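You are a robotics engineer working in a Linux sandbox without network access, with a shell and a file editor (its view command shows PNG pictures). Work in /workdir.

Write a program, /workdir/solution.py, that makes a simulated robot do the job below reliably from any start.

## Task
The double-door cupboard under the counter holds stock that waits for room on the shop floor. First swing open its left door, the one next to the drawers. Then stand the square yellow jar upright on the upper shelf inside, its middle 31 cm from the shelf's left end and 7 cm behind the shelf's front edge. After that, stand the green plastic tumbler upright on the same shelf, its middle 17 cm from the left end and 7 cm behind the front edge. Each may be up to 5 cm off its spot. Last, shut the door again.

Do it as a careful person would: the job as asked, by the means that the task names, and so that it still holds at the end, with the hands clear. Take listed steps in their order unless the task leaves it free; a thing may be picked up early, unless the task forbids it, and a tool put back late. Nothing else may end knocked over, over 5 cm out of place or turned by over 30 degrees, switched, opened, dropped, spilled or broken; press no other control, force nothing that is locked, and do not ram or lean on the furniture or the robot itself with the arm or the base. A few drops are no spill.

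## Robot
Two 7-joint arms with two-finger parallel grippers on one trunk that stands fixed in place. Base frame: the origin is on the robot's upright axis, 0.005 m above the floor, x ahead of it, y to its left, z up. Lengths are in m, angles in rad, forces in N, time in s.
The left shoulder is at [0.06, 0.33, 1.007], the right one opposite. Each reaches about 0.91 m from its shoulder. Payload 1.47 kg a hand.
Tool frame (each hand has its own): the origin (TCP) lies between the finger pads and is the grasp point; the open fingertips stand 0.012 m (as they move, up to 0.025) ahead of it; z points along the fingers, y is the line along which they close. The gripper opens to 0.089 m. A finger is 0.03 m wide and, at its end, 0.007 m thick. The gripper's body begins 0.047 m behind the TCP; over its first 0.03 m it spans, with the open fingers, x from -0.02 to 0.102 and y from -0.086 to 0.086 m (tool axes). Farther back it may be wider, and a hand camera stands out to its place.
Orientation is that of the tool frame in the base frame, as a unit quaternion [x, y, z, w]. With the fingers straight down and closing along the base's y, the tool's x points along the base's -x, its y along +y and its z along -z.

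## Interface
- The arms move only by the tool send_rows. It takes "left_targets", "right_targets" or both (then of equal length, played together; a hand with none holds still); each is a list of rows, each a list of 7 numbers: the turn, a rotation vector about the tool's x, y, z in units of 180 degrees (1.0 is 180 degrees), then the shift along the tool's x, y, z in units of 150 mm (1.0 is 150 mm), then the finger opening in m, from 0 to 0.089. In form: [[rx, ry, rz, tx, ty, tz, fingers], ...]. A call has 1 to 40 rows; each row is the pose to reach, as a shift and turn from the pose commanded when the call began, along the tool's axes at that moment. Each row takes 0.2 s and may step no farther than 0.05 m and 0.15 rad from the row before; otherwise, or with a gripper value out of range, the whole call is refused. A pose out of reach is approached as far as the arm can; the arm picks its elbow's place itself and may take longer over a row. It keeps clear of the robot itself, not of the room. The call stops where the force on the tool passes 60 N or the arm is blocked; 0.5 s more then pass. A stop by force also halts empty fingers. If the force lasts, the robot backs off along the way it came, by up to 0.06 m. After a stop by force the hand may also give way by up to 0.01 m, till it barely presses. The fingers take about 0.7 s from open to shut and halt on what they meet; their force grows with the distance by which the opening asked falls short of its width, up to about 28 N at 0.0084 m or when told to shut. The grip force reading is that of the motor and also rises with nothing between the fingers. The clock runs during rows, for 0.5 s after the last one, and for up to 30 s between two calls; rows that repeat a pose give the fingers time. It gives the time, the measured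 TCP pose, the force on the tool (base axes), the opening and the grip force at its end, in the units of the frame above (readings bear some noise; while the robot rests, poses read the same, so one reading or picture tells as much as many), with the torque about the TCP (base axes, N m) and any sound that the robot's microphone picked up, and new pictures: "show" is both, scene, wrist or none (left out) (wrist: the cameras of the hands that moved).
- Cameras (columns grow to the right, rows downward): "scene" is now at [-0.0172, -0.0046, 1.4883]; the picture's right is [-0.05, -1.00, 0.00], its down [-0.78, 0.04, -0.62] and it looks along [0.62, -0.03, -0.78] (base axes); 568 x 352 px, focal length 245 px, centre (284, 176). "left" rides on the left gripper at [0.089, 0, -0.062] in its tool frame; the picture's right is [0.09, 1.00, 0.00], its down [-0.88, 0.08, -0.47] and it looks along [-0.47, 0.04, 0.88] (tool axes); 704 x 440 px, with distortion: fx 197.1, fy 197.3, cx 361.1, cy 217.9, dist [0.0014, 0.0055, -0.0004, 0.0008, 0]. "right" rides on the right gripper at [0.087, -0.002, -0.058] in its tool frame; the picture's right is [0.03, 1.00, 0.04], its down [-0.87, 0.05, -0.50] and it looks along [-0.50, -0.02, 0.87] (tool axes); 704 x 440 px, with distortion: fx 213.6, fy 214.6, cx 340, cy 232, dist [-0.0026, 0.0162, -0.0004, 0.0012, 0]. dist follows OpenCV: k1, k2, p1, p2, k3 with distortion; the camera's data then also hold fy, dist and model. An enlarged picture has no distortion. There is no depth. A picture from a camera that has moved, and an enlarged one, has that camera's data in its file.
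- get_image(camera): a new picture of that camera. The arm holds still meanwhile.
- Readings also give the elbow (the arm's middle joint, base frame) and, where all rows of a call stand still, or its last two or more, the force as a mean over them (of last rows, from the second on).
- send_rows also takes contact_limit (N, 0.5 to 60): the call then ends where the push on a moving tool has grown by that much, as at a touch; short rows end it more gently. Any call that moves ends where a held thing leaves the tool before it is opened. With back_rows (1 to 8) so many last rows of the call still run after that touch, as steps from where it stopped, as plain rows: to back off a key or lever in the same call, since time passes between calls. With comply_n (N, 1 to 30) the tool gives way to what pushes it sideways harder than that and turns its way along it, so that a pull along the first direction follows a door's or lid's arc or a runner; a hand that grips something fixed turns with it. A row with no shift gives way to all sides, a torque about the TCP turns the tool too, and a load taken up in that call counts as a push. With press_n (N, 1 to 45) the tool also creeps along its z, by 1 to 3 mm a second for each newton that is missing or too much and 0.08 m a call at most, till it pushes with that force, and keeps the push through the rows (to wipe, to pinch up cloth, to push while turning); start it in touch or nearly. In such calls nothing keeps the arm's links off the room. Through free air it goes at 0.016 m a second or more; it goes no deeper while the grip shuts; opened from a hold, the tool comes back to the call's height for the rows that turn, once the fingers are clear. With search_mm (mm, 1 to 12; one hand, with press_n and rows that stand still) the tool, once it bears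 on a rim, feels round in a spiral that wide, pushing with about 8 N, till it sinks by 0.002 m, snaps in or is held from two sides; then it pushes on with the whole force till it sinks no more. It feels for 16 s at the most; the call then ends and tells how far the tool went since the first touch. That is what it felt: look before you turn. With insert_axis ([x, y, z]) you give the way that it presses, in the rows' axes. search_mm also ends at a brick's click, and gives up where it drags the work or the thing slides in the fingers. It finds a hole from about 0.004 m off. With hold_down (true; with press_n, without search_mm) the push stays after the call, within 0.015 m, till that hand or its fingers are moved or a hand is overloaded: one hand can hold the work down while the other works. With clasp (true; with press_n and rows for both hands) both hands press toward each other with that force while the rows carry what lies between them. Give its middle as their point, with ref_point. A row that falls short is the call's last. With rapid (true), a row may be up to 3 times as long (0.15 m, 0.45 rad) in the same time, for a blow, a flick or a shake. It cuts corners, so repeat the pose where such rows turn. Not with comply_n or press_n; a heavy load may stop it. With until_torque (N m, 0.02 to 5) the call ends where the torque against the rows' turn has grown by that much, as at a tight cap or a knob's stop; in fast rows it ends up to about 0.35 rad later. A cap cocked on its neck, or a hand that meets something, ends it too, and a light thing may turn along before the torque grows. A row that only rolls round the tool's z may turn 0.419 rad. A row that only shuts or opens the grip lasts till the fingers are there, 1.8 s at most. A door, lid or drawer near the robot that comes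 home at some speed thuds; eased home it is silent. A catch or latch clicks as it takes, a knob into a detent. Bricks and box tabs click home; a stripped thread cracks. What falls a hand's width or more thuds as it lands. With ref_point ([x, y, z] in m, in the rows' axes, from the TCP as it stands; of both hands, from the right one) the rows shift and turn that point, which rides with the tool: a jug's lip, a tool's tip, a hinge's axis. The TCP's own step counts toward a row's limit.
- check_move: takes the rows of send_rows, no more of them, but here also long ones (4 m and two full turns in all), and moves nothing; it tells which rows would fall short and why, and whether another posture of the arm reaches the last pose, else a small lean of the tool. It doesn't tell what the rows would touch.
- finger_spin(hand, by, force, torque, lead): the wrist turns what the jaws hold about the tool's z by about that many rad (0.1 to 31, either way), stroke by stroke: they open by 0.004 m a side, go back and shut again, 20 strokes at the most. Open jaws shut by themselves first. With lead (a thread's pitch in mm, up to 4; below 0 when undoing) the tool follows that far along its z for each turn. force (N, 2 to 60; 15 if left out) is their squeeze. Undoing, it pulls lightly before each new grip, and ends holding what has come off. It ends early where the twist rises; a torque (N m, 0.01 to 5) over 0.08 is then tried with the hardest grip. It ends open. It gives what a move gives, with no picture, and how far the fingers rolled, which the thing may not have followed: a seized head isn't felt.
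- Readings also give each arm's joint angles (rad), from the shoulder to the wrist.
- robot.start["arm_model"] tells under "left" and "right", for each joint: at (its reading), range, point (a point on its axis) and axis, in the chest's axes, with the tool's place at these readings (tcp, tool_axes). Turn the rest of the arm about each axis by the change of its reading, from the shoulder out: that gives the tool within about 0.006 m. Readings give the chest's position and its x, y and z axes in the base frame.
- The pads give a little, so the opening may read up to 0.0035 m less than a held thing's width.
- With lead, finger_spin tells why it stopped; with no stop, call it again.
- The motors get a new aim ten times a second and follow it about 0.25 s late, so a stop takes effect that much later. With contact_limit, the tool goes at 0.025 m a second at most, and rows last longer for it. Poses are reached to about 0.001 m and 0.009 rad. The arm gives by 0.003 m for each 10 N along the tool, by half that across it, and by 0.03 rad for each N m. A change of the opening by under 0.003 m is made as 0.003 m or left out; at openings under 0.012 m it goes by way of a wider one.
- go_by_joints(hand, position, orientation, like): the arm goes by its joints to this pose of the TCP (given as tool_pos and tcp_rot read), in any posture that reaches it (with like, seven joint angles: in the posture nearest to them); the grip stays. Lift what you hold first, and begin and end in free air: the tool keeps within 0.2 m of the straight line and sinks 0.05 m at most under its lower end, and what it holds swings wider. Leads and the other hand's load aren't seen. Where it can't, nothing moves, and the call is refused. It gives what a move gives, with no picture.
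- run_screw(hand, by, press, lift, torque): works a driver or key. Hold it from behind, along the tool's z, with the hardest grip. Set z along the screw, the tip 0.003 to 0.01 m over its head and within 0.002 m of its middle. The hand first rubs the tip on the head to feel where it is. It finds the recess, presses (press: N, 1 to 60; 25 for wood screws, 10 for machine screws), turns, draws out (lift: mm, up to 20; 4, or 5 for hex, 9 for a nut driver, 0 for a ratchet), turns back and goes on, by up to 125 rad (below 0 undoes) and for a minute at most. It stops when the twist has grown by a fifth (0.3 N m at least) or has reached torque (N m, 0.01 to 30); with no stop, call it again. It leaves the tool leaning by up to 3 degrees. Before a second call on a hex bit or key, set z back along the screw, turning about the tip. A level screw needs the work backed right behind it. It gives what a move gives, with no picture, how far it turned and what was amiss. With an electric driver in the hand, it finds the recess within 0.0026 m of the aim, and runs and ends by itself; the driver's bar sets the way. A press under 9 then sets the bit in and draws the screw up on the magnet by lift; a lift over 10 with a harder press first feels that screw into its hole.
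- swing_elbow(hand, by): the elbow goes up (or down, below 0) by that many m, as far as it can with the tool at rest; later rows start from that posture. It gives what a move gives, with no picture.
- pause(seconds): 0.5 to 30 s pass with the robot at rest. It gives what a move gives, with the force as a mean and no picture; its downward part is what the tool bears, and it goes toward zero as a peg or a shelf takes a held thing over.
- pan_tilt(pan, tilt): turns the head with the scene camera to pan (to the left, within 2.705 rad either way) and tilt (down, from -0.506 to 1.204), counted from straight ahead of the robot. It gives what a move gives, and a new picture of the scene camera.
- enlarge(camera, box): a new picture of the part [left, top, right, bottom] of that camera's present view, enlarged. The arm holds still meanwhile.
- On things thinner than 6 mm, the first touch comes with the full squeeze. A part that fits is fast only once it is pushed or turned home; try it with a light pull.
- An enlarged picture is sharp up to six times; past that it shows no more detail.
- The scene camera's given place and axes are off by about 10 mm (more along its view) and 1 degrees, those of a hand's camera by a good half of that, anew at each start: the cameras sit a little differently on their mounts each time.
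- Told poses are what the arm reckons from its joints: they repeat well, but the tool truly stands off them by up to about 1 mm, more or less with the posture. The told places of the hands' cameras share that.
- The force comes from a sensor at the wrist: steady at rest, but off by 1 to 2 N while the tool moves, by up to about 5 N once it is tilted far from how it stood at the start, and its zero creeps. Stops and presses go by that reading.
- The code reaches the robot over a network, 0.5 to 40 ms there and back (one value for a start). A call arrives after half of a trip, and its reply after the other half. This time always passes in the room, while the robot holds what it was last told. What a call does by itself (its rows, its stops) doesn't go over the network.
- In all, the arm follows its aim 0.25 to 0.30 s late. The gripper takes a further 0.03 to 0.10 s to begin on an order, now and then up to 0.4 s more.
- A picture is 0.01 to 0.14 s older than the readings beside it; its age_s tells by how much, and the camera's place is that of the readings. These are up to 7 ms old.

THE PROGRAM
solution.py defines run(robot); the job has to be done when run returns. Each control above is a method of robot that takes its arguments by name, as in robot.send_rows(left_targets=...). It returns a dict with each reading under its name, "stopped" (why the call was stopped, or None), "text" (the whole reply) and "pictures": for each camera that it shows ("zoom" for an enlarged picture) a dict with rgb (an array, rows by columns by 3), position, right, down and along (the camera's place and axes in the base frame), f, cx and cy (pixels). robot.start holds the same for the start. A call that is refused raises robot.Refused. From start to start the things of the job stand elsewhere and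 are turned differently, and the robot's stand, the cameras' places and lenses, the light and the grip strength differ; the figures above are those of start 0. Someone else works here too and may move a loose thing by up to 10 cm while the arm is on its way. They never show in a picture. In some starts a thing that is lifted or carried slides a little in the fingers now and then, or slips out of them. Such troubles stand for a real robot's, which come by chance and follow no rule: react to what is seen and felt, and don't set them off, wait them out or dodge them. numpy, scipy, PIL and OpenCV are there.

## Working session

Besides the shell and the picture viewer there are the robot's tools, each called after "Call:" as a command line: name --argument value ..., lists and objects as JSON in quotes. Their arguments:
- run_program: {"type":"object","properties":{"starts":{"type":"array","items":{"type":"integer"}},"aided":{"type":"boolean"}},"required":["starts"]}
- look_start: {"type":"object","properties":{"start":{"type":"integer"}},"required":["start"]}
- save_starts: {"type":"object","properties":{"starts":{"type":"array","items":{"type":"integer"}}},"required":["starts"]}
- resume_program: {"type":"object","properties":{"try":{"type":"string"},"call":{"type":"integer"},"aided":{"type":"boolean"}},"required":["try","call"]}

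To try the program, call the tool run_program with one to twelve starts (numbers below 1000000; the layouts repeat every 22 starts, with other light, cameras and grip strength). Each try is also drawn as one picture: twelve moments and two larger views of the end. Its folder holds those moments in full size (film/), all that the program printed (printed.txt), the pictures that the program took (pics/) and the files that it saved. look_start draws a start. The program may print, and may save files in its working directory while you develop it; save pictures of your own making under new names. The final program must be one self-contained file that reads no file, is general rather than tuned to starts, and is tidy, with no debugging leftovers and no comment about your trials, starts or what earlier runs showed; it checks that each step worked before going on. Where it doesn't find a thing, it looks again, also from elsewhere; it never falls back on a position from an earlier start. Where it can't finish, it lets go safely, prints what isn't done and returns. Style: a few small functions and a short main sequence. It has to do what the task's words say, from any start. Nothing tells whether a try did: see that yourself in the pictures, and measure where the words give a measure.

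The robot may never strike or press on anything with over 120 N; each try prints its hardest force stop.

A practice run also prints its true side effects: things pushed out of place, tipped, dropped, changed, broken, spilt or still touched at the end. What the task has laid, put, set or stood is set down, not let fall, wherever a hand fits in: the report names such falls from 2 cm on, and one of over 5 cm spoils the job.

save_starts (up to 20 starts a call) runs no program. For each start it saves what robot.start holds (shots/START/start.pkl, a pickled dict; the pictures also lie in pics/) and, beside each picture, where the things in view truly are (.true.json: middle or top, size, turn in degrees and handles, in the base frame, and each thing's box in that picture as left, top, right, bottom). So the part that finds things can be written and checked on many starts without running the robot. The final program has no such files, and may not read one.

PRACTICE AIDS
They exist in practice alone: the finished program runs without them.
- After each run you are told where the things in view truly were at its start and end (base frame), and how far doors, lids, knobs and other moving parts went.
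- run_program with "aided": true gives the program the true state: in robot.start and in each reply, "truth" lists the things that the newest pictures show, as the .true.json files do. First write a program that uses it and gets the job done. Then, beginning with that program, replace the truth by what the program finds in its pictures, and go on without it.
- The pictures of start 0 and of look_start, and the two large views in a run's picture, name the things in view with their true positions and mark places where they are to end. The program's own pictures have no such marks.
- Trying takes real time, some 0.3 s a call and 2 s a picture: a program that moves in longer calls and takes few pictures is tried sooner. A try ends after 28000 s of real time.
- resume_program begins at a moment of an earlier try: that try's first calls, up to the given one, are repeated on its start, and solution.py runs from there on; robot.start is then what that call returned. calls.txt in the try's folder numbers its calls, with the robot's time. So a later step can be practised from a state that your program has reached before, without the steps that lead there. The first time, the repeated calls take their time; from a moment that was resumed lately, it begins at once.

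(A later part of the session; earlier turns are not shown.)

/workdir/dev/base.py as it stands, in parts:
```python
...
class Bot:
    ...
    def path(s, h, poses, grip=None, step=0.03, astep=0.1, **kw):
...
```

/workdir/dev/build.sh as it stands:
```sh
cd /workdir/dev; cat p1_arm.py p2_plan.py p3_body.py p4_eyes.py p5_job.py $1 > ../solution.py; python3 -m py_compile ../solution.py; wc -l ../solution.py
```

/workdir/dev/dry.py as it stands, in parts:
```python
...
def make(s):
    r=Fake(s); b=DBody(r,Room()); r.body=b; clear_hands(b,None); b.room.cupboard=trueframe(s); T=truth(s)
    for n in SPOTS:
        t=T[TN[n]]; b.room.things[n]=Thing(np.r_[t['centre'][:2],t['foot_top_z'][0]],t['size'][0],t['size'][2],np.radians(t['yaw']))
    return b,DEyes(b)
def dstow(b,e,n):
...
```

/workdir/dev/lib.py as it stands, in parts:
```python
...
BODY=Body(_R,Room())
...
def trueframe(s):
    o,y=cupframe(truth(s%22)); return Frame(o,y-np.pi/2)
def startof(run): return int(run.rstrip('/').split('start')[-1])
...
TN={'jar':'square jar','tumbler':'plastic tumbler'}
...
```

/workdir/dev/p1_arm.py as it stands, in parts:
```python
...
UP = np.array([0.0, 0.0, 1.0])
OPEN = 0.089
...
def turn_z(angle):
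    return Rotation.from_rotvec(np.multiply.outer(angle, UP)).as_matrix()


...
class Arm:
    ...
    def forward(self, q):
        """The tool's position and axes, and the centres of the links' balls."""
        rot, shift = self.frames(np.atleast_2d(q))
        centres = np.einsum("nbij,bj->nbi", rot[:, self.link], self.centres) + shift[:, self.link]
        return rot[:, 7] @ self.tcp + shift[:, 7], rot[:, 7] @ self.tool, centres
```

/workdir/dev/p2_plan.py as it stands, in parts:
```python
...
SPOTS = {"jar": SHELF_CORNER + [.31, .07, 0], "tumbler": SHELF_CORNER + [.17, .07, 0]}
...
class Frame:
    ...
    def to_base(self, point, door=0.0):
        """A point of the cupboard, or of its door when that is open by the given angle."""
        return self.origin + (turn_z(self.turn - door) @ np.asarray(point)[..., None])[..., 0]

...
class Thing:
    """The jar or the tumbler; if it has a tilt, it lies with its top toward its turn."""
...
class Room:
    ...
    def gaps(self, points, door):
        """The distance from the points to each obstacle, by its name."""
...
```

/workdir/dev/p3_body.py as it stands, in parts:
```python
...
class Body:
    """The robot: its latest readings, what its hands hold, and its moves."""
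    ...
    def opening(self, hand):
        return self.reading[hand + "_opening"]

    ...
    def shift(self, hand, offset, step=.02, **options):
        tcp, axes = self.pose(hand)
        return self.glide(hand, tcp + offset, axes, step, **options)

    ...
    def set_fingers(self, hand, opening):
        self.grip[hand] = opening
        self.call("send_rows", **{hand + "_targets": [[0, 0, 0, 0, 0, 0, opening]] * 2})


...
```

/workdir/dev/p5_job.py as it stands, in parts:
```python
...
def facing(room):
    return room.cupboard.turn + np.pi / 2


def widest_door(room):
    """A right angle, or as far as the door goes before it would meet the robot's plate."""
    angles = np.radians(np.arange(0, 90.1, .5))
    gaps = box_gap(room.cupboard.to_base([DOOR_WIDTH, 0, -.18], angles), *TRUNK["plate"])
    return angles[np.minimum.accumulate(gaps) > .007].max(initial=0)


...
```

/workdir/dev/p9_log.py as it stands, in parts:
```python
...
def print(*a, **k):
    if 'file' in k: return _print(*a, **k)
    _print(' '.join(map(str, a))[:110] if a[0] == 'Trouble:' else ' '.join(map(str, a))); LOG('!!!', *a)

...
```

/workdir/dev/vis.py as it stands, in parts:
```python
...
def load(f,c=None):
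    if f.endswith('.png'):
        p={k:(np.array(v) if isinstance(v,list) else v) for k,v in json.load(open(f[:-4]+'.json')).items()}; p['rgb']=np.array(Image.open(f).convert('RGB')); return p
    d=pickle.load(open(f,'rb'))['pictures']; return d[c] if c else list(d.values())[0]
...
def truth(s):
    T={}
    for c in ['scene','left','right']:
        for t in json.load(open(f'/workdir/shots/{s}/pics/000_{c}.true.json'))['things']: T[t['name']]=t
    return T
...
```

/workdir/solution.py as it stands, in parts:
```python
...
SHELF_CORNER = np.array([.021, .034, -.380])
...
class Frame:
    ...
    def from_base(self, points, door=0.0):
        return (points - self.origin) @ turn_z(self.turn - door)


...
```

View /workdir/runs/024_start122/film.png

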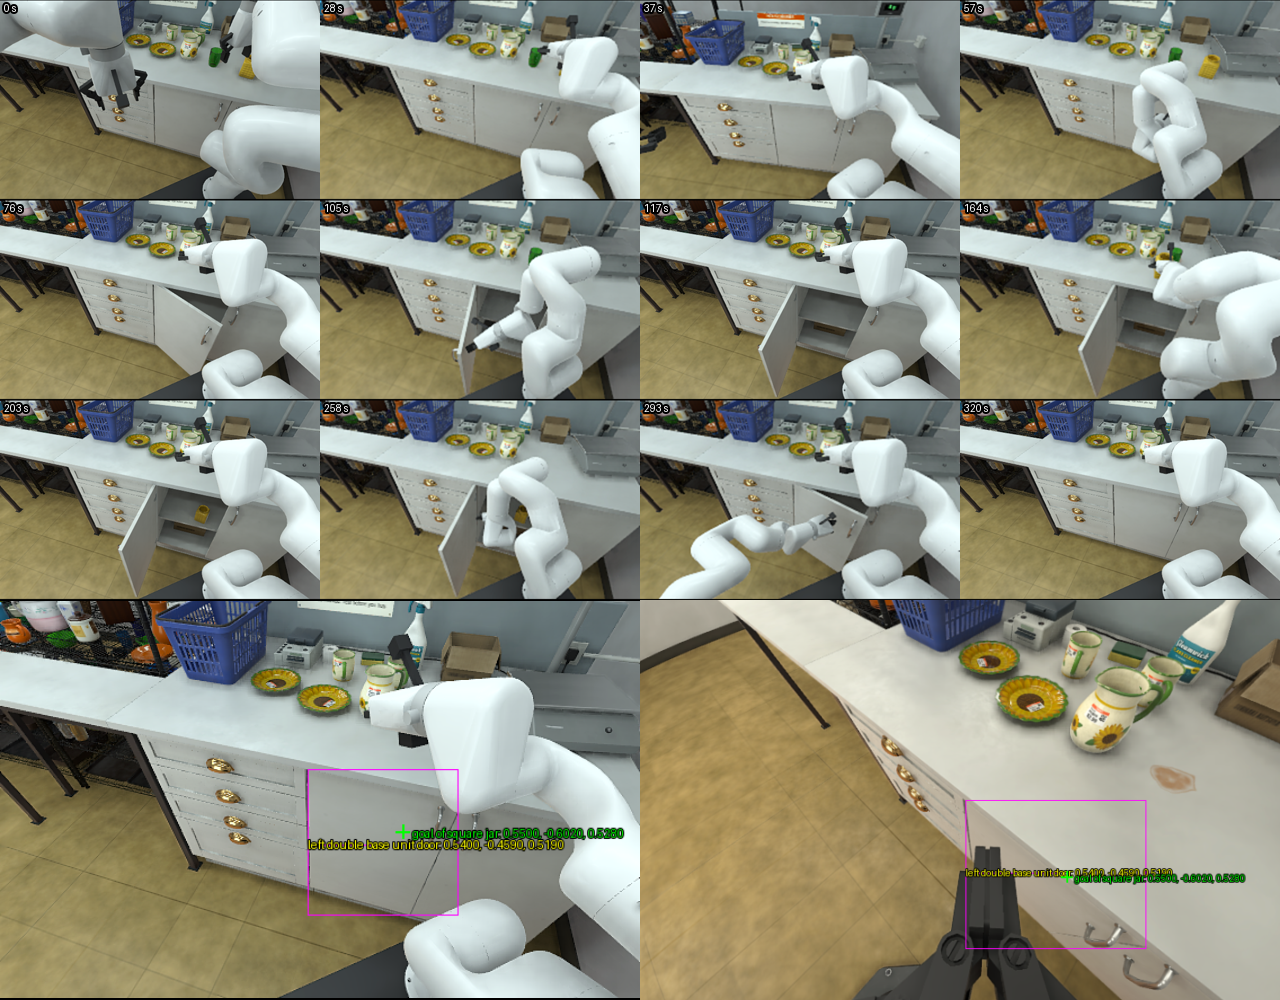

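```bash
cd /workdir/dev && ls ../runs/024_start122/pics | tail -8; cat > t27.py <<'EOF'
from lib import *
r='/workdir/runs/'+sys.argv[1]; T=trueframe(startof(r)); ims=[]
for n in sys.argv[2:]:
    im=cv2.imread(f'{r}/pics/{n}.png'); im=np.uint8(np.clip(im*1.4,0,255))
    f=f'{r}/pics/{n}.json'
    if os.path.exists(f):
        j=json.load(open(f)); print(j)
    ims.append(cv2.resize(im,(704,440)))
cv2.imwrite('m.png',np.hstack(ims))
EOF
python3 t27.py 024_start122 176_right 181_scene
```

```text
176_right.json
176_right.png
181_scene.json
181_scene.png
200_scene.json
200_scene.png
213_scene.json
213_scene.png
{'position': [0.5626, -0.4241, 0.7464], 'right': [-0.6596, -0.7514, -0.0126], 'down': [-0.6305, 0.5625, -0.5349], 'along': [0.409, -0.345, -0.8448], 'f': 239.2, 'cx': 373.1, 'cy': 209.8, 'fy': 238.8, 'dist': [0.0129, -0.0094, 0.0001, -0.0001, 0], 'model': 'radial', 'age_s': 0.032}
{'position': [-0.0187, -0.0344, 1.4955], 'right': [-0.3816, -0.9243, 0.0], 'down': [-0.6736, 0.2781, -0.6848], 'along': [0.633, -0.2613, -0.7288], 'f': 289.7, 'cx': 284.0, 'cy': 176.0, 'age_s': 0.027}
```

View /workdir/dev/m.png

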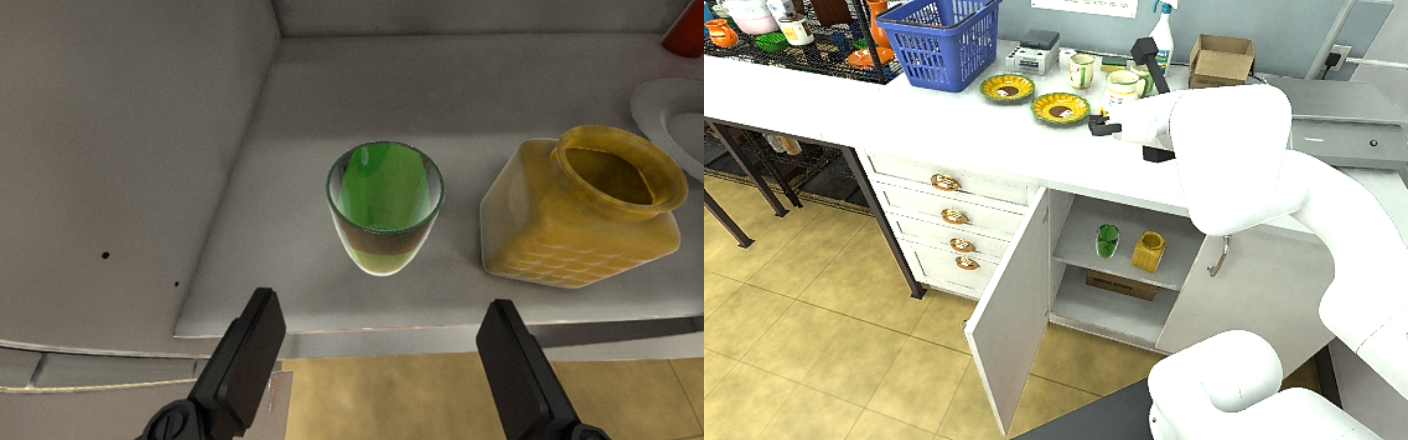

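```bash
cd /workdir/dev && python3 -c "
from lib import *
j=json.load(open('../runs/024_start122/pics/176_right.json')); T=trueframe(122); h=truth(12)[TN['tumbler']]['size'][2]
d=np.array(j['along'])+(386-j['cx'])/j['f']*np.array(j['right'])+(185-j['cy'])/j['fy']*np.array(j['down']); p=np.array(j['position'])
q=p+d*(T.origin[2]-.38+h-p[2])/d[2]; print('tumbler',T.from_base(q)-SHELF_CORNER,'jar',T.from_base(np.array([0.546,-0.602,0.585]))-SHELF_CORNER)"; cp ../solution.py final_a.py
```

```text
tumbler [0.171 0.061 0.103] jar [0.31  0.07  0.056]
```

Call:
run_program --starts '[22000,22001,22002,22003,22004,22005,22006,22007,22008,22009,22010]'

```text
start 22000: the program ran to its end; ended at 252 s after 160 calls; force stops 0; side effects: none; picture: runs/025_start22000/film.png
truly, at the start (base frame, m): left double base unit door middle [0.615, -0.09, 0.506], turned to 0.0 degrees (shut 0.0, open 108.0); square jar middle [0.698, -0.315, 0.954], turned -97.0 degrees; plastic tumbler middle [0.695, 0.005, 0.948], turned -4.0 degrees
truly, at the end (base frame, m): left double base unit door middle [0.615, -0.09, 0.506], turned to -0.0 degrees (shut 0.0, open 108.0); square jar middle [0.703, -0.204, 0.574], turned -93.0 degrees; plastic tumbler middle [0.713, -0.065, 0.568], turned -31.0 degrees
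truly, parts that move: left double base unit door turns from 0 (shut) to 108 (open) degrees: 0 at the start, 0 to 73.6 on the way, -0 at the end; right double base unit door turns from 0 (shut) to 108 (open) degrees: 0 at the start, 0 to 0 on the way, 0 at the end; shop scale tare button slides from 0 (shut) to 2 (open) mm: -0 at the start, -0 to -0 on the way, -0 at the end

start 22001: the program ran to its end; ended at 347 s after 194 calls; force stops 0; side effects: none; picture: runs/025_start22001/film.png
truly, at the start (base frame, m): left double base unit door middle [0.564, -0.063, 0.516], turned to 0.0 degrees (shut 0.0, open 108.0); square jar middle [0.673, -0.348, 0.964], turned -33.0 degrees; plastic tumbler middle [0.706, -0.002, 0.963], turned -82.0 degrees
truly, at the end (base frame, m): left double base unit door middle [0.564, -0.063, 0.516], turned to -0.0 degrees (shut 0.0, open 108.0); square jar middle [0.567, -0.206, 0.584], turned -40.0 degrees; plastic tumbler middle [0.659, -0.095, 0.583], turned -96.0 degrees; shop scale tare button middle [0.418, -0.683, 0.969], slid to -0.0 (shut 0.0, open 0.002)
truly, parts that move: left double base unit door turns from 0 (shut) to 108 (open) degrees: 0 at the start, 0 to 90.3 on the way, -0 at the end; shop scale tare button slides from 0 (shut) to 2 (open) mm: -0 at the start, -0 to -0 on the way, -0 at the end; right double base unit door turns from 0 (shut) to 108 (open) degrees: 0 at the start, 0 to 0 on the way, 0 at the end; spray bottle trigger turns from 0 (shut) to 20 (open) degrees: -0 at the start, -0 to -0 on the way, -0 at the end
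Trouble: the jar is no longer where it was
Trouble: the jar has slipped

start 22002: the program ran to its end; ended at 259 s after 168 calls; force stops 0; side effects: none; picture: runs/025_start22002/film.png
truly, at the start (base frame, m): left double base unit door middle [0.634, -0.102, 0.516], turned to 0.0 degrees (shut 0.0, open 108.0); square jar middle [0.758, -0.498, 0.968], turned -121.0 degrees; plastic tumbler middle [0.683, -0.139, 0.965], turned 47.0 degrees
truly, at the end (base frame, m): left double base unit door middle [0.634, -0.102, 0.516], turned to -0.0 degrees (shut 0.0, open 108.0); square jar middle [0.629, -0.247, 0.588], turned -129.0 degrees; top double base unit shelf top [0.685, -0.464, 0.526], turned -134.0 degrees; plastic tumbler middle [0.725, -0.144, 0.585], turned -21.0 degrees; shop scale tare button middle [0.428, -0.701, 0.97], slid to -0.0 (shut 0.0, open 0.002)
truly, parts that move: left double base unit door turns from 0 (shut) to 108 (open) degrees: 0 at the start, 0 to 90.4 on the way, -0 at the end; shop scale tare button slides from 0 (shut) to 2 (open) mm: -0 at the start, -0 to -0 on the way, -0 at the end; right double base unit door turns from 0 (shut) to 108 (open) degrees: 0 at the start, 0 to 0 on the way, 0 at the end; spray bottle trigger turns from 0 (shut) to 20 (open) degrees: -0 at the start, -0 to -0 on the way, -0 at the end

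start 22003: the program ran to its end; ended at 258 s after 174 calls; force stops 0; side effects: none; picture: runs/025_start22003/film.png
truly, at the start (base frame, m): left double base unit door middle [0.665, -0.261, 0.511], turned to 0.0 degrees (shut 0.0, open 108.0); square jar middle [0.681, -0.632, 0.961], turned 65.0 degrees; plastic tumbler middle [0.735, -0.416, 0.953], turned 169.0 degrees
truly, at the end (base frame, m): left double base unit door middle [0.665, -0.261, 0.511], turned to -0.0 degrees (shut 0.0, open 108.0); square jar middle [0.667, -0.404, 0.581], turned 52.0 degrees; top double base unit shelf top [0.734, -0.62, 0.521], turned -131.0 degrees; plastic tumbler middle [0.76, -0.3, 0.573], turned 122.0 degrees
truly, parts that move: left double base unit door turns from 0 (shut) to 108 (open) degrees: 0 at the start, 0 to 89.9 on the way, -0 at the end; right double base unit door turns from 0 (shut) to 108 (open) degrees: 0 at the start, 0 to 0 on the way, 0 at the end; shop scale tare button slides from 0 (shut) to 2 (open) mm: -0 at the start, -0 to -0 on the way, -0 at the end

start 22004: the program ran to its end; ended at 792 s after 462 calls; force stops 0; side effects: green cup tipped; green cup was dropped, not set down; picture: runs/025_start22004/film.png
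truly, at the start (base frame, m): left double base unit door middle [0.617, -0.414, 0.517], turned to 0.0 degrees (shut 0.0, open 108.0); square jar middle [0.457, -0.806, 0.969], turned -152.0 degrees; top double base unit shelf top [0.648, -0.778, 0.527], turned -137.0 degrees; plastic tumbler middle [0.644, -0.548, 0.963], turned -31.0 degrees
truly, at the end (base frame, m): left double base unit door middle [0.619, -0.095, 0.517], turned to 90.8 degrees (shut 0.0, open 108.0); square jar middle [0.601, -0.556, 0.589], turned 131.0 degrees; plastic tumbler middle [0.383, -0.256, 0.04], turned -163.0 degrees
truly, parts that move: left double base unit door turns from 0 (shut) to 108 (open) degrees: 0 at the start, 0 to 90.8 on the way, 90.8 at the end; right double base unit door turns from 0 (shut) to 108 (open) degrees: 0 at the start, 0 to 0 on the way, 0 at the end
Trouble: stopped in row 4 (right hand): the held thing left the tool; the commanded pose is now the measured one
Trouble: stopped in row 7 (right hand): the held thing left the tool; the commanded pose is now the measured one
Trouble: the tumbler is not to be seen
Trouble: the tumbler is not to be seen
Trouble: the tumbler is not to be seen
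Trouble: the tumbler is not to be seen
Trouble: the tumbler is not to be seen
Trouble: the tumbler is not to be seen
Trouble: the tumbler is not to be seen
Trouble: the tumbler is not to be seen
Not done: stand the tumbler on the shelf; make sure that the jar is still on its spot; shut the door

start 22005: the program ran to its end; ended at 266 s after 182 calls; force stops 0; side effects: none; picture: runs/025_start22005/film.png
truly, at the start (base frame, m): left double base unit door middle [0.648, -0.224, 0.509], turned to 0.0 degrees (shut 0.0, open 108.0); square jar middle [0.622, -0.502, 0.958], turned -142.0 degrees; plastic tumbler middle [0.797, -0.138, 0.952], turned 119.0 degrees
truly, at the end (base frame, m): left double base unit door middle [0.648, -0.224, 0.509], turned to -0.0 degrees (shut 0.0, open 108.0); square jar middle [0.643, -0.366, 0.578], turned 138.0 degrees; top double base unit shelf top [0.703, -0.585, 0.519], turned -133.0 degrees; plastic tumbler middle [0.738, -0.262, 0.572], turned 52.0 degrees
truly, parts that move: left double base unit door turns from 0 (shut) to 108 (open) degrees: 0 at the start, 0 to 89.9 on the way, -0 at the end; right double base unit door turns from 0 (shut) to 108 (open) degrees: 0 at the start, 0 to 0 on the way, 0 at the end; shop scale tare button slides from 0 (shut) to 2 (open) mm: -0 at the start, -0 to -0 on the way, -0 at the end; top drawer slides from 0 (shut) to 475 (open) mm: 0 at the start, 0 to 0 on the way, 0 at the end

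start 22006: the program ran to its end; ended at 281 s after 176 calls; force stops 0; side effects: none; picture: runs/025_start22006/film.png
truly, at the start (base frame, m): left double base unit door middle [0.696, -0.04, 0.513], turned to 0.0 degrees (shut 0.0, open 108.0); square jar middle [0.747, -0.076, 0.966], turned -152.0 degrees; plastic tumbler middle [0.889, 0.029, 0.958], turned -172.0 degrees
truly, at the end (base frame, m): left double base unit door middle [0.696, -0.04, 0.513], turned to -0.0 degrees (shut 0.0, open 108.0); square jar middle [0.801, -0.14, 0.586], turned -175.0 degrees; plastic tumbler middle [0.787, 0.003, 0.578], turned 170.0 degrees
truly, parts that move: left double base unit door turns from 0 (shut) to 108 (open) degrees: 0 at the start, 0 to 89.9 on the way, -0 at the end; right double base unit door turns from 0 (shut) to 108 (open) degrees: 0 at the start, 0 to 0 on the way, 0 at the end
Trouble: the jar is no longer where it was

start 22007: the program ran to its end; ended at 261 s after 158 calls; force stops 0; side effects: none; picture: runs/025_start22007/film.png
truly, at the start (base frame, m): left double base unit door middle [0.663, 0.183, 0.51], turned to 0.0 degrees (shut 0.0, open 108.0); square jar middle [0.843, -0.2, 0.956], turned -96.0 degrees; plastic tumbler middle [0.673, 0.318, 0.958], turned 32.0 degrees
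truly, at the end (base frame, m): left double base unit door middle [0.663, 0.183, 0.51], turned to -0.0 degrees (shut 0.0, open 108.0); square jar middle [0.755, 0.073, 0.576], turned -88.0 degrees; top double base unit shelf top [0.946, -0.048, 0.519], turned -91.0 degrees; plastic tumbler middle [0.76, 0.214, 0.578], turned 28.0 degrees
truly, parts that move: left double base unit door turns from 0 (shut) to 108 (open) degrees: 0 at the start, 0 to 90 on the way, -0 at the end; right double base unit door turns from 0 (shut) to 108 (open) degrees: 0 at the start, 0 to 0 on the way, 0 at the end; shop scale tare button slides from 0 (shut) to 2 (open) mm: -0 at the start, -0 to -0 on the way, -0 at the end

start 22008: the program ran to its end; ended at 261 s after 175 calls; force stops 0; side effects: none; picture: runs/025_start22008/film.png
truly, at the start (base frame, m): left double base unit door middle [0.625, -0.239, 0.506], turned to 0.0 degrees (shut 0.0, open 108.0); square jar middle [0.655, -0.555, 0.951], turned -73.0 degrees; plastic tumbler middle [0.767, -0.202, 0.946], turned -100.0 degrees
truly, at the end (base frame, m): left double base unit door middle [0.625, -0.239, 0.506], turned to -0.0 degrees (shut 0.0, open 108.0); square jar middle [0.623, -0.381, 0.571], turned -132.0 degrees; top double base unit shelf top [0.686, -0.6, 0.515], turned -133.0 degrees; plastic tumbler middle [0.717, -0.279, 0.566], turned -163.0 degrees
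truly, parts that move: left double base unit door turns from 0 (shut) to 108 (open) degrees: 0 at the start, 0 to 89.9 on the way, -0 at the end; right double base unit door turns from 0 (shut) to 108 (open) degrees: 0 at the start, 0 to 0 on the way, 0 at the end; shop scale tare button slides from 0 (shut) to 2 (open) mm: -0 at the start, -0 to -0 on the way, -0 at the end

start 22009: the program ran to its end; ended at 240 s after 77 calls; force stops 0; side effects: none; picture: runs/025_start22009/film.png
truly, at the start (base frame, m): left double base unit door middle [0.68, -0.045, 0.515], turned to 0.0 degrees (shut 0.0, open 108.0); square jar middle [0.88, -0.255, 0.965], turned -103.0 degrees; plastic tumbler middle [0.844, 0.137, 0.96], turned -9.0 degrees
truly, at the end (base frame, m): left double base unit door middle [0.441, 0.162, 0.515], turned to 89.7 degrees (shut 0.0, open 108.0); square jar middle [0.969, -0.244, 0.965], turned -103.0 degrees; top double base unit shelf top [0.974, -0.262, 0.524], turned -88.0 degrees; plastic tumbler middle [0.844, 0.137, 0.96], turned -9.0 degrees
truly, parts that move: left double base unit door turns from 0 (shut) to 108 (open) degrees: 0 at the start, 0 to 89.7 on the way, 89.7 at the end; right double base unit door turns from 0 (shut) to 108 (open) degrees: 0 at the start, 0 to 0 on the way, 0 at the end; shop scale tare button slides from 0 (shut) to 2 (open) mm: -0 at the start, -0 to -0 on the way, -0 at the end
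Trouble: the jar is no longer where it was
Trouble: neither hand reaches the jar
Trouble: neither hand reaches the jar
Trouble: neither hand reaches the jar
Trouble: neither hand reaches the jar
Trouble: neither hand reaches the jar
Trouble: neither hand reaches the jar
Trouble: neither hand reaches the jar
Trouble: neither hand reaches the jar
Trouble: neither hand reaches the jar
Not done: stand the jar on the shelf; stand the tumbler on the shelf; make sure that the jar is still on its spot; shut the door

start 22010: the program ran to its end; ended at 281 s after 198 calls; force stops 0; side effects: none; picture: runs/025_start22010/film.png
truly, at the start (base frame, m): left double base unit door middle [0.722, 0.035, 0.52], turned to 0.0 degrees (shut 0.0, open 108.0); square jar middle [0.794, -0.389, 0.966], turned 134.0 degrees; plastic tumbler middle [0.781, 0.019, 0.969], turned 49.0 degrees
truly, at the end (base frame, m): left double base unit door middle [0.722, 0.035, 0.52], turned to -0.0 degrees (shut 0.0, open 108.0); square jar middle [0.811, -0.077, 0.586], turned 76.0 degrees; top double base unit shelf top [0.998, -0.204, 0.53], turned -93.0 degrees; plastic tumbler middle [0.82, 0.064, 0.589], turned 76.0 degrees
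truly, parts that move: left double base unit door turns from 0 (shut) to 108 (open) degrees: 0 at the start, 0 to 89.8 on the way, -0 at the end; right double base unit door turns from 0 (shut) to 108 (open) degrees: 0 at the start, 0 to 0 on the way, 0 at the end; shop scale tare button slides from 0 (shut) to 2 (open) mm: -0 at the start, -0 to -0 on the way, -0 at the end
```

```bash
cd /workdir/dev && r=../runs/025_start22004; sed -n 120,215p $r/calls.txt | awk '{printf "%s %s %s%s; ",$1,$2,substr($4,1,4),(NF>4?" *":"")}'; echo; ls $r/pics | grep png | awk -F_ '$1>120 && $1<215' | tr '\n' ' '; cat > t28.py <<'EOF'
from lib import *
r='/workdir/runs/'+sys.argv[1]; a,b=map(int,sys.argv[2:4]); T=trueframe(startof(r)); ims=[]
for f in sorted(glob.glob(r+'/pics/*.png')):
    n=os.path.basename(f)[:-4]
    if a<=int(n[:3])<=b and n[4:] in sys.argv[4:]:
        im=cv2.resize(cv2.imread(f),(320,200),interpolation=cv2.INTER_AREA); j=json.load(open(f[:-3]+'json'))
        cv2.putText(im,n[:5]+' %s'%T.from_base(np.array(j['position'])).round(2),(3,15),0,.45,(0,0,255),1); ims.append(im)
ims+=[ims[0]*0]*(-len(ims)%5)
cv2.imwrite('m.png',np.vstack([np.hstack(ims[i:i+5]) for i in range(0,len(ims),5)]))
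EOF
```

```text
120 180.4 go_b; 121 180.4 get_; 122 182.5 send; 123 182.5 get_; 124 186.8 send; 125 188.8 send; 126 188.8 get_; 127 193.5 send; 128 195.5 send; 129 195.5 get_; 130 197.6 send; 131 199.2 send; 132 199.2 get_; 133 204.2 go_b; 134 204.2 get_; 135 204.2 get_; 136 204.3 get_; 137 214.7 send; 138 218.1 go_b; 139 218.1 get_; 140 220.0 send; 141 220.9 go_b; 142 221.0 get_; 143 224.0 send; 144 226.3 send; 145 226.3 get_; 146 230.5 send; 147 232.7 send; 148 234.2 send; 149 234.3 get_; 150 240.2 go_b; 151 240.3 get_; 152 240.3 get_; 153 240.3 get_; 154 248.5 go_b; 155 249.8 go_b; 156 250.9 pan_; 157 251.0 get_; 158 251.0 get_; 159 251.0 get_; 160 259.9 go_b; 161 261.2 go_b; 162 262.4 pan_; 163 263.7 go_b; 164 265.0 go_b; 165 266.1 pan_; 166 266.1 get_; 167 266.2 get_; 168 266.2 get_; 169 274.0 go_b; 170 275.3 go_b; 171 276.5 pan_; 172 278.2 go_b; 173 280.0 go_b; 174 281.2 pan_; 175 281.2 get_; 176 281.3 get_; 177 281.3 get_; 178 290.4 go_b; 179 292.1 go_b; 180 293.4 pan_; 181 295.1 go_b; 182 296.9 go_b; 183 298.1 pan_; 184 298.1 get_; 185 298.2 get_; 186 298.2 get_; 187 305.7 go_b; 188 307.5 go_b; 189 308.7 pan_; 190 308.8 get_; 191 308.8 get_; 192 308.8 get_; 193 316.8 go_b; 194 318.1 go_b; 195 319.2 pan_; 196 319.3 get_; 197 319.3 get_; 198 319.3 get_; 199 328.7 go_b; 200 330.0 go_b; 201 331.1 pan_; 202 332.4 go_b; 203 333.8 go_b; 204 334.9 pan_; 205 334.9 get_; 206 334.9 get_; 207 335.0 get_; 208 342.5 go_b; 209 344.0 go_b; 210 345.1 pan_; 211 346.9 go_b; 212 348.8 go_b; 213 350.0 pan_; 214 350.0 get_; 215 350.1 get_; 
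121_right.png 123_right.png 126_right.png 133_right.png 137_scene.png 138_right.png 139_left.png 142_right.png 144_right.png 148_right.png 151_right.png 155_right.png 157_scene.png 158_right.png 159_left.png 163_right.png 166_right.png 169_right.png 174_right.png 176_scene.png 177_right.png 178_left.png 181_scene.png 182_scene.png 183_right.png 184_left.png 187_scene.png 190_scene.png 191_scene.png 192_right.png 193_left.png 196_scene.png 199_scene.png 200_scene.png 201_right.png 202_left.png 205_scene.png 208_scene.png 209_scene.png 210_right.png 211_left.png 214_scene.png 
```

```bash
cd /workdir/dev && python3 t28.py 025_start22004 137 177 right scene
```

```text
(no output)
```

View /workdir/dev/m.png

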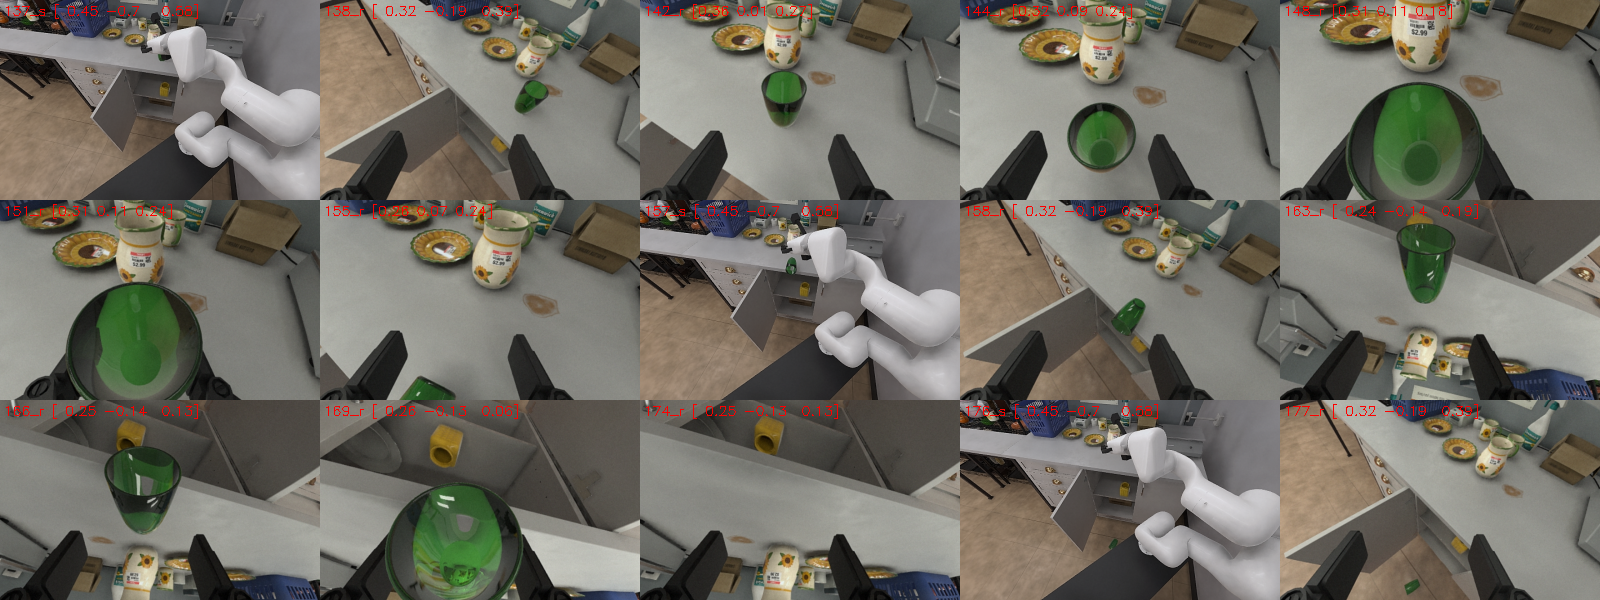

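```bash
cd /workdir/dev && cat > t29.py <<'EOF'
from lib import *
S=np.array([[.06,-.33],[.06,.33]]); seen=set()
for r in sorted(glob.glob('/workdir/runs/0*_start*')):
    if not os.path.exists(r+'/log.txt'): continue
    T=trueframe(startof(r)); L=open(r+'/log.txt').read()
    for k in 'sp':
        P=[np.array(eval(m)) for m in re.findall(r' %s (\[[^]]*\]) t\d'%k,L)]
        for a,b in zip(P,P[1:]):
            if abs(b[2]-P[0][2])>.003: break
            if np.linalg.norm(a-b)>.02:
                print(os.path.basename(r)[:3],'%2d'%(startof(r)%22),k,T.from_base(a)[:2].round(2),T.from_base(b)[:2].round(2),'%.3f'%np.linalg.norm(a-b),'%.2f>%.3f'%tuple(np.linalg.norm(S-p[:2],axis=1).min() for p in (a,b)),end=' | ')
EOF
python3 t29.py; echo; python3 -c "
from lib import *
A=BODY.arms['right']; print(A.low,A.high)
from scipy.optimize import minimize
for lo in (A.low[3],.55):
  for hi in (A.high[3],):
    r=minimize(lambda q:-np.linalg.norm((A.forward(q)[0][0]-A.points[0])[:2])+30*(A.forward(q)[0][0][2]-.98)**2,[0,1.3,0,2.6,0,0,0],bounds=list(zip(A.low,A.high))); print(r.x,r.fun,np.arcsin(-A.forward(r.x)[1][0][2,2]))"
```

```text
008 10 s [0.64 0.1 ] [0.6  0.08] 0.051 0.74>0.718 | 010 12 s [0.52 0.2 ] [0.55 0.26] 0.066 0.65>0.716 | 012  8 s [0.44 0.24] [0.38 0.23] 0.056 0.64>0.644 | 013 20 s [0.5  0.18] [0.56 0.2 ] 0.056 0.78>0.815 | 013  3 s [0.49 0.27] [0.47 0.33] 0.070 0.69>0.761 | 013  5 s [0.44 0.18] [0.41 0.09] 0.094 0.59>0.530 | 014  0 s [0.44 0.11] [0.5  0.12] 0.062 0.64>0.652 | 014 18 s [0.6  0.16] [0.61 0.13] 0.028 0.65>0.626 | 014  9 s [0.44 0.2 ] [0.51 0.2 ] 0.070 0.82>0.822 | 015  1 s [0.38 0.27] [0.41 0.22] 0.064 0.61>0.549 | 015 10 s [0.64 0.1 ] [0.63 0.18] 0.075 0.74>0.810 | 015 14 s [0.57 0.11] [0.55 0.09] 0.025 0.67>0.655 | 015 21 s [0.45 0.24] [0.47 0.16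] 0.079 0.85>0.775 | 016 21 s [0.45 0.24] [0.42 0.17] 0.079 0.85>0.799 | 017  7 p [0.09 0.02] [0.14 0.04] 0.058 0.61>0.641 | 017  9 p [0.05 0.18] [0.12 0.11] 0.097 0.81>0.766 | 018 20 s [0.5  0.18] [0.45 0.17] 0.054 0.78>0.753 | 019  3 p [0.29 0.16] [0.23 0.13] 0.079 0.68>0.692 | 019  4 s [0.59 0.18] [0.74 0.21] 0.149 0.61>0.663 | 019  5 p [0.06 0.06] [0.   0.04] 0.058 0.76>0.799 | 020 17 s [0.5  0.05] [0.43 0.08] 0.071 0.40>0.452 | 021 19 s [0.56 0.08] [0.59 0.12] 0.054 0.73>0.777 | 021  3 s [0.49 0.27] [0.54 0.19] 0.088 0.69>0.609 | 021  5 s [0.44 0.18] [0.44 0.21] 0.030 0.59>0.613 | 021  7 s [0.6 0.2] [0.5  0.21] 0.099 0.79>0.829 | 022 18 p [0.35 0.22] [0.3  0.29] 0.079 0.79>0.838 | 022  8 s [0.44 0.24] [0.35 0.19] 0.099 0.64>0.623 | 022 11 s [0.44 0.18] [0.52 0.13] 0.098 0.58>0.499 | 
[-3.054 -2.025 -3.054 -0.052 -3.054 -1.658 -3.054] [3.054 2.059 3.054 3.159 3.054 3.107 3.054]
[-0.156  1.931  2.231  0.111 -2.604 -0.942 -0.561] -0.7485560164209377 -0.5948678797008975
[-0.156  1.931  2.231  0.111 -2.604 -0.942 -0.561] -0.7485560164209377 -0.5948678797008975
```

```bash
cd /workdir/dev && cat > t30.py <<'EOF'
"""dry runs with one thing moved by 10 cm in 8 directions"""
from dry import *
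import copy
S=np.array([[.06,-.33],[.06,.33]]); n_all=0
only=eval(open(sys.argv[2]).read()) if len(sys.argv)>2 else None
for s in eval(sys.argv[1]):
    for n in SPOTS:
        for k in range(8):
            if only and (s,n,k) not in only: continue
            b,e=make(s); b.room.door=widest_door(b.room); R=b.room
            if n=='tumbler': j=R.things['jar']; R.things['jar']=Thing(R.cupboard.to_base(SPOTS['jar']),j.width,j.height,facing(R))
            th=R.things.pop(n); th.foot=th.foot+turn_z(k*np.pi/4)@[.095,0,0]; loc=R.cupboard.from_base(th.foot)
            g=R.gaps(th.foot+.06*UP,R.door); g.pop('counter'); near=min(g,key=g.get)
            if loc[1]<.015 or g[near]<.03: continue
            R.things[n]=th; n_all+=1; t=time.time()
            try: out=dstow(b,e,n); bad=False
            except Trouble as x: out='TROUBLE %s'%x; bad=True
            if bad or only: print((s,n,k),loc[:2].round(2),'d %.3f'%np.linalg.norm(S-th.foot[:2],axis=1).min(),near,'%.3f'%g[near],out[:90],'%.0fs'%(time.time()-t),flush=True)
print('cases',n_all)
EOF
(nohup python3 t30.py "range(0,22,2)" > o1.txt 2>&1 & nohup python3 t30.py "range(1,22,2)" > o2.txt 2>&1; wait); cat o1.txt o2.txt
```

```text
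(2, 'jar', 1) [0.33 0.38] d 0.772 back 0.065 TROUBLE neither hand reaches the jar 8s
(2, 'jar', 5) [0.52 0.37] d 0.673 right door 0.060 TROUBLE neither hand reaches the jar 11s
(2, 'jar', 6) [0.49 0.44] d 0.746 back row 0.030 TROUBLE neither hand reaches the jar 11s
(20, 'jar', 0) [0.51 0.28] d 0.876 right door 0.060 TROUBLE neither hand reaches the jar 8s
(20, 'jar', 1) [0.44 0.26] d 0.834 tumbler 0.045 TROUBLE neither hand reaches the jar 7s
(20, 'tumbler', 0) [0.37 0.39] d 0.953 back 0.061 TROUBLE neither hand reaches the tumbler 0s
(20, 'tumbler', 1) [0.3  0.37] d 0.922 jug 0.041 TROUBLE neither hand reaches the tumbler 1s
(20, 'tumbler', 7) [0.43 0.36] d 0.932 right door 0.062 TROUBLE neither hand reaches the tumbler 0s
cases 140
(3, 'jar', 7) [0.5  0.36] d 0.781 right door 0.060 TROUBLE neither hand reaches the jar 11s
(9, 'jar', 0) [0.44 0.3 ] d 0.918 right door 0.060 TROUBLE neither hand reaches the jar 8s
(21, 'jar', 0) [0.45 0.34] d 0.943 right door 0.061 TROUBLE neither hand reaches the jar 0s
(21, 'jar', 1) [0.38 0.31] d 0.916 right door 0.091 TROUBLE neither hand reaches the jar 8s
(21, 'jar', 7) [0.52 0.31] d 0.897 right door 0.060 TROUBLE neither hand reaches the jar 7s
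cases 140
```

```bash
cd /workdir/dev && cat > p8_lift.py <<'EOF'


def run(robot):
    b = Body.__new__(Body); b.robot, b.reading, b.grip = robot, dict(robot.start), {'right': OPEN}
    def say(r): print(b.reading['t'], b.reading['right_tool_pos'], b.opening('right'), b.reading['right_finger_force'], b.reading['right_contact_force'], (r or '')[:60], [(t['centre'], t['tilt']) for t in b.reading.get('truth', []) if 'tumbler' in t['name']])
    say(None); say(b.set_fingers('right', 0.0))
    for _ in range(4): say(b.shift('right', .02 * UP, step=.01))
EOF
sh build.sh p8_lift.py
```

```text
1280 ../solution.py
```

Call:
resume_program --try "025_start22004" --call 145 --aided true

```text
start 22004: the program ran to its end; ended at 232 s after 5 calls; force stops 0; side effects: green cup tipped; green cup was dropped, not set down; picture: runs/026_start22004/film.png
truly, at the start (base frame, m): left double base unit door middle [0.617, -0.414, 0.517], turned to 0.0 degrees (shut 0.0, open 108.0); square jar middle [0.457, -0.806, 0.969], turned -152.0 degrees; top double base unit shelf top [0.648, -0.778, 0.527], turned -137.0 degrees; plastic tumbler middle [0.644, -0.548, 0.963], turned -31.0 degrees
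truly, at the end (base frame, m): left double base unit door middle [0.619, -0.095, 0.517], turned to 90.8 degrees (shut 0.0, open 108.0); square jar middle [0.601, -0.556, 0.589], turned 131.0 degrees; top double base unit shelf top [0.648, -0.778, 0.527], turned -137.0 degrees; plastic tumbler middle [0.587, -0.103, 0.04], turned -9.0 degrees; sunflower jug middle [0.864, -0.627, 0.982], turned -55.0 degrees; sunflower plate middle [1.002, -0.498, 0.92], turned -41.0 degrees
truly, parts that move: left double base unit door turns from 0 (shut) to 108 (open) degrees: 0 at the start, 0 to 90.8 on the way, 90.8 at the end; right double base unit door turns from 0 (shut) to 108 (open) degrees: 0 at the start, 0 to 0 on the way, 0 at the end
226.3 [0.5728, -0.4032, 0.949] 0.0887 0.0 [0.3, 0.3, 0.3]  [([0.591, -0.417, 0.939], 87)]
227.7 [0.5727, -0.4031, 0.949] 0.0725 27.8 [0.3, 0.1, 0.3]  [([0.591, -0.418, 0.939], 87)]
228.9 [0.5727, -0.403, 0.9692] 0.0725 28.1 [0.2, 0.0, -0.6]  [([0.591, -0.418, 0.959], 87)]
230.0 [0.5727, -0.4034, 0.99] 0.0725 0.0 [0.4, 0.2, 0.1]  [([0.553, -0.391, 0.93], 142)]
230.6 [0.5729, -0.4033, 0.9924] 0.0189 3.3 [0.1, 0.3, -0.3] stopped in row 1 (right hand): the held thing left the tool; [([0.582, -0.342, 0.155], 164)]
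231.7 [0.5728, -0.4034, 1.0118] 0.0 21.1 [0.3, 0.0, -0.2]  [([0.587, -0.104, 0.04], 86)]
```

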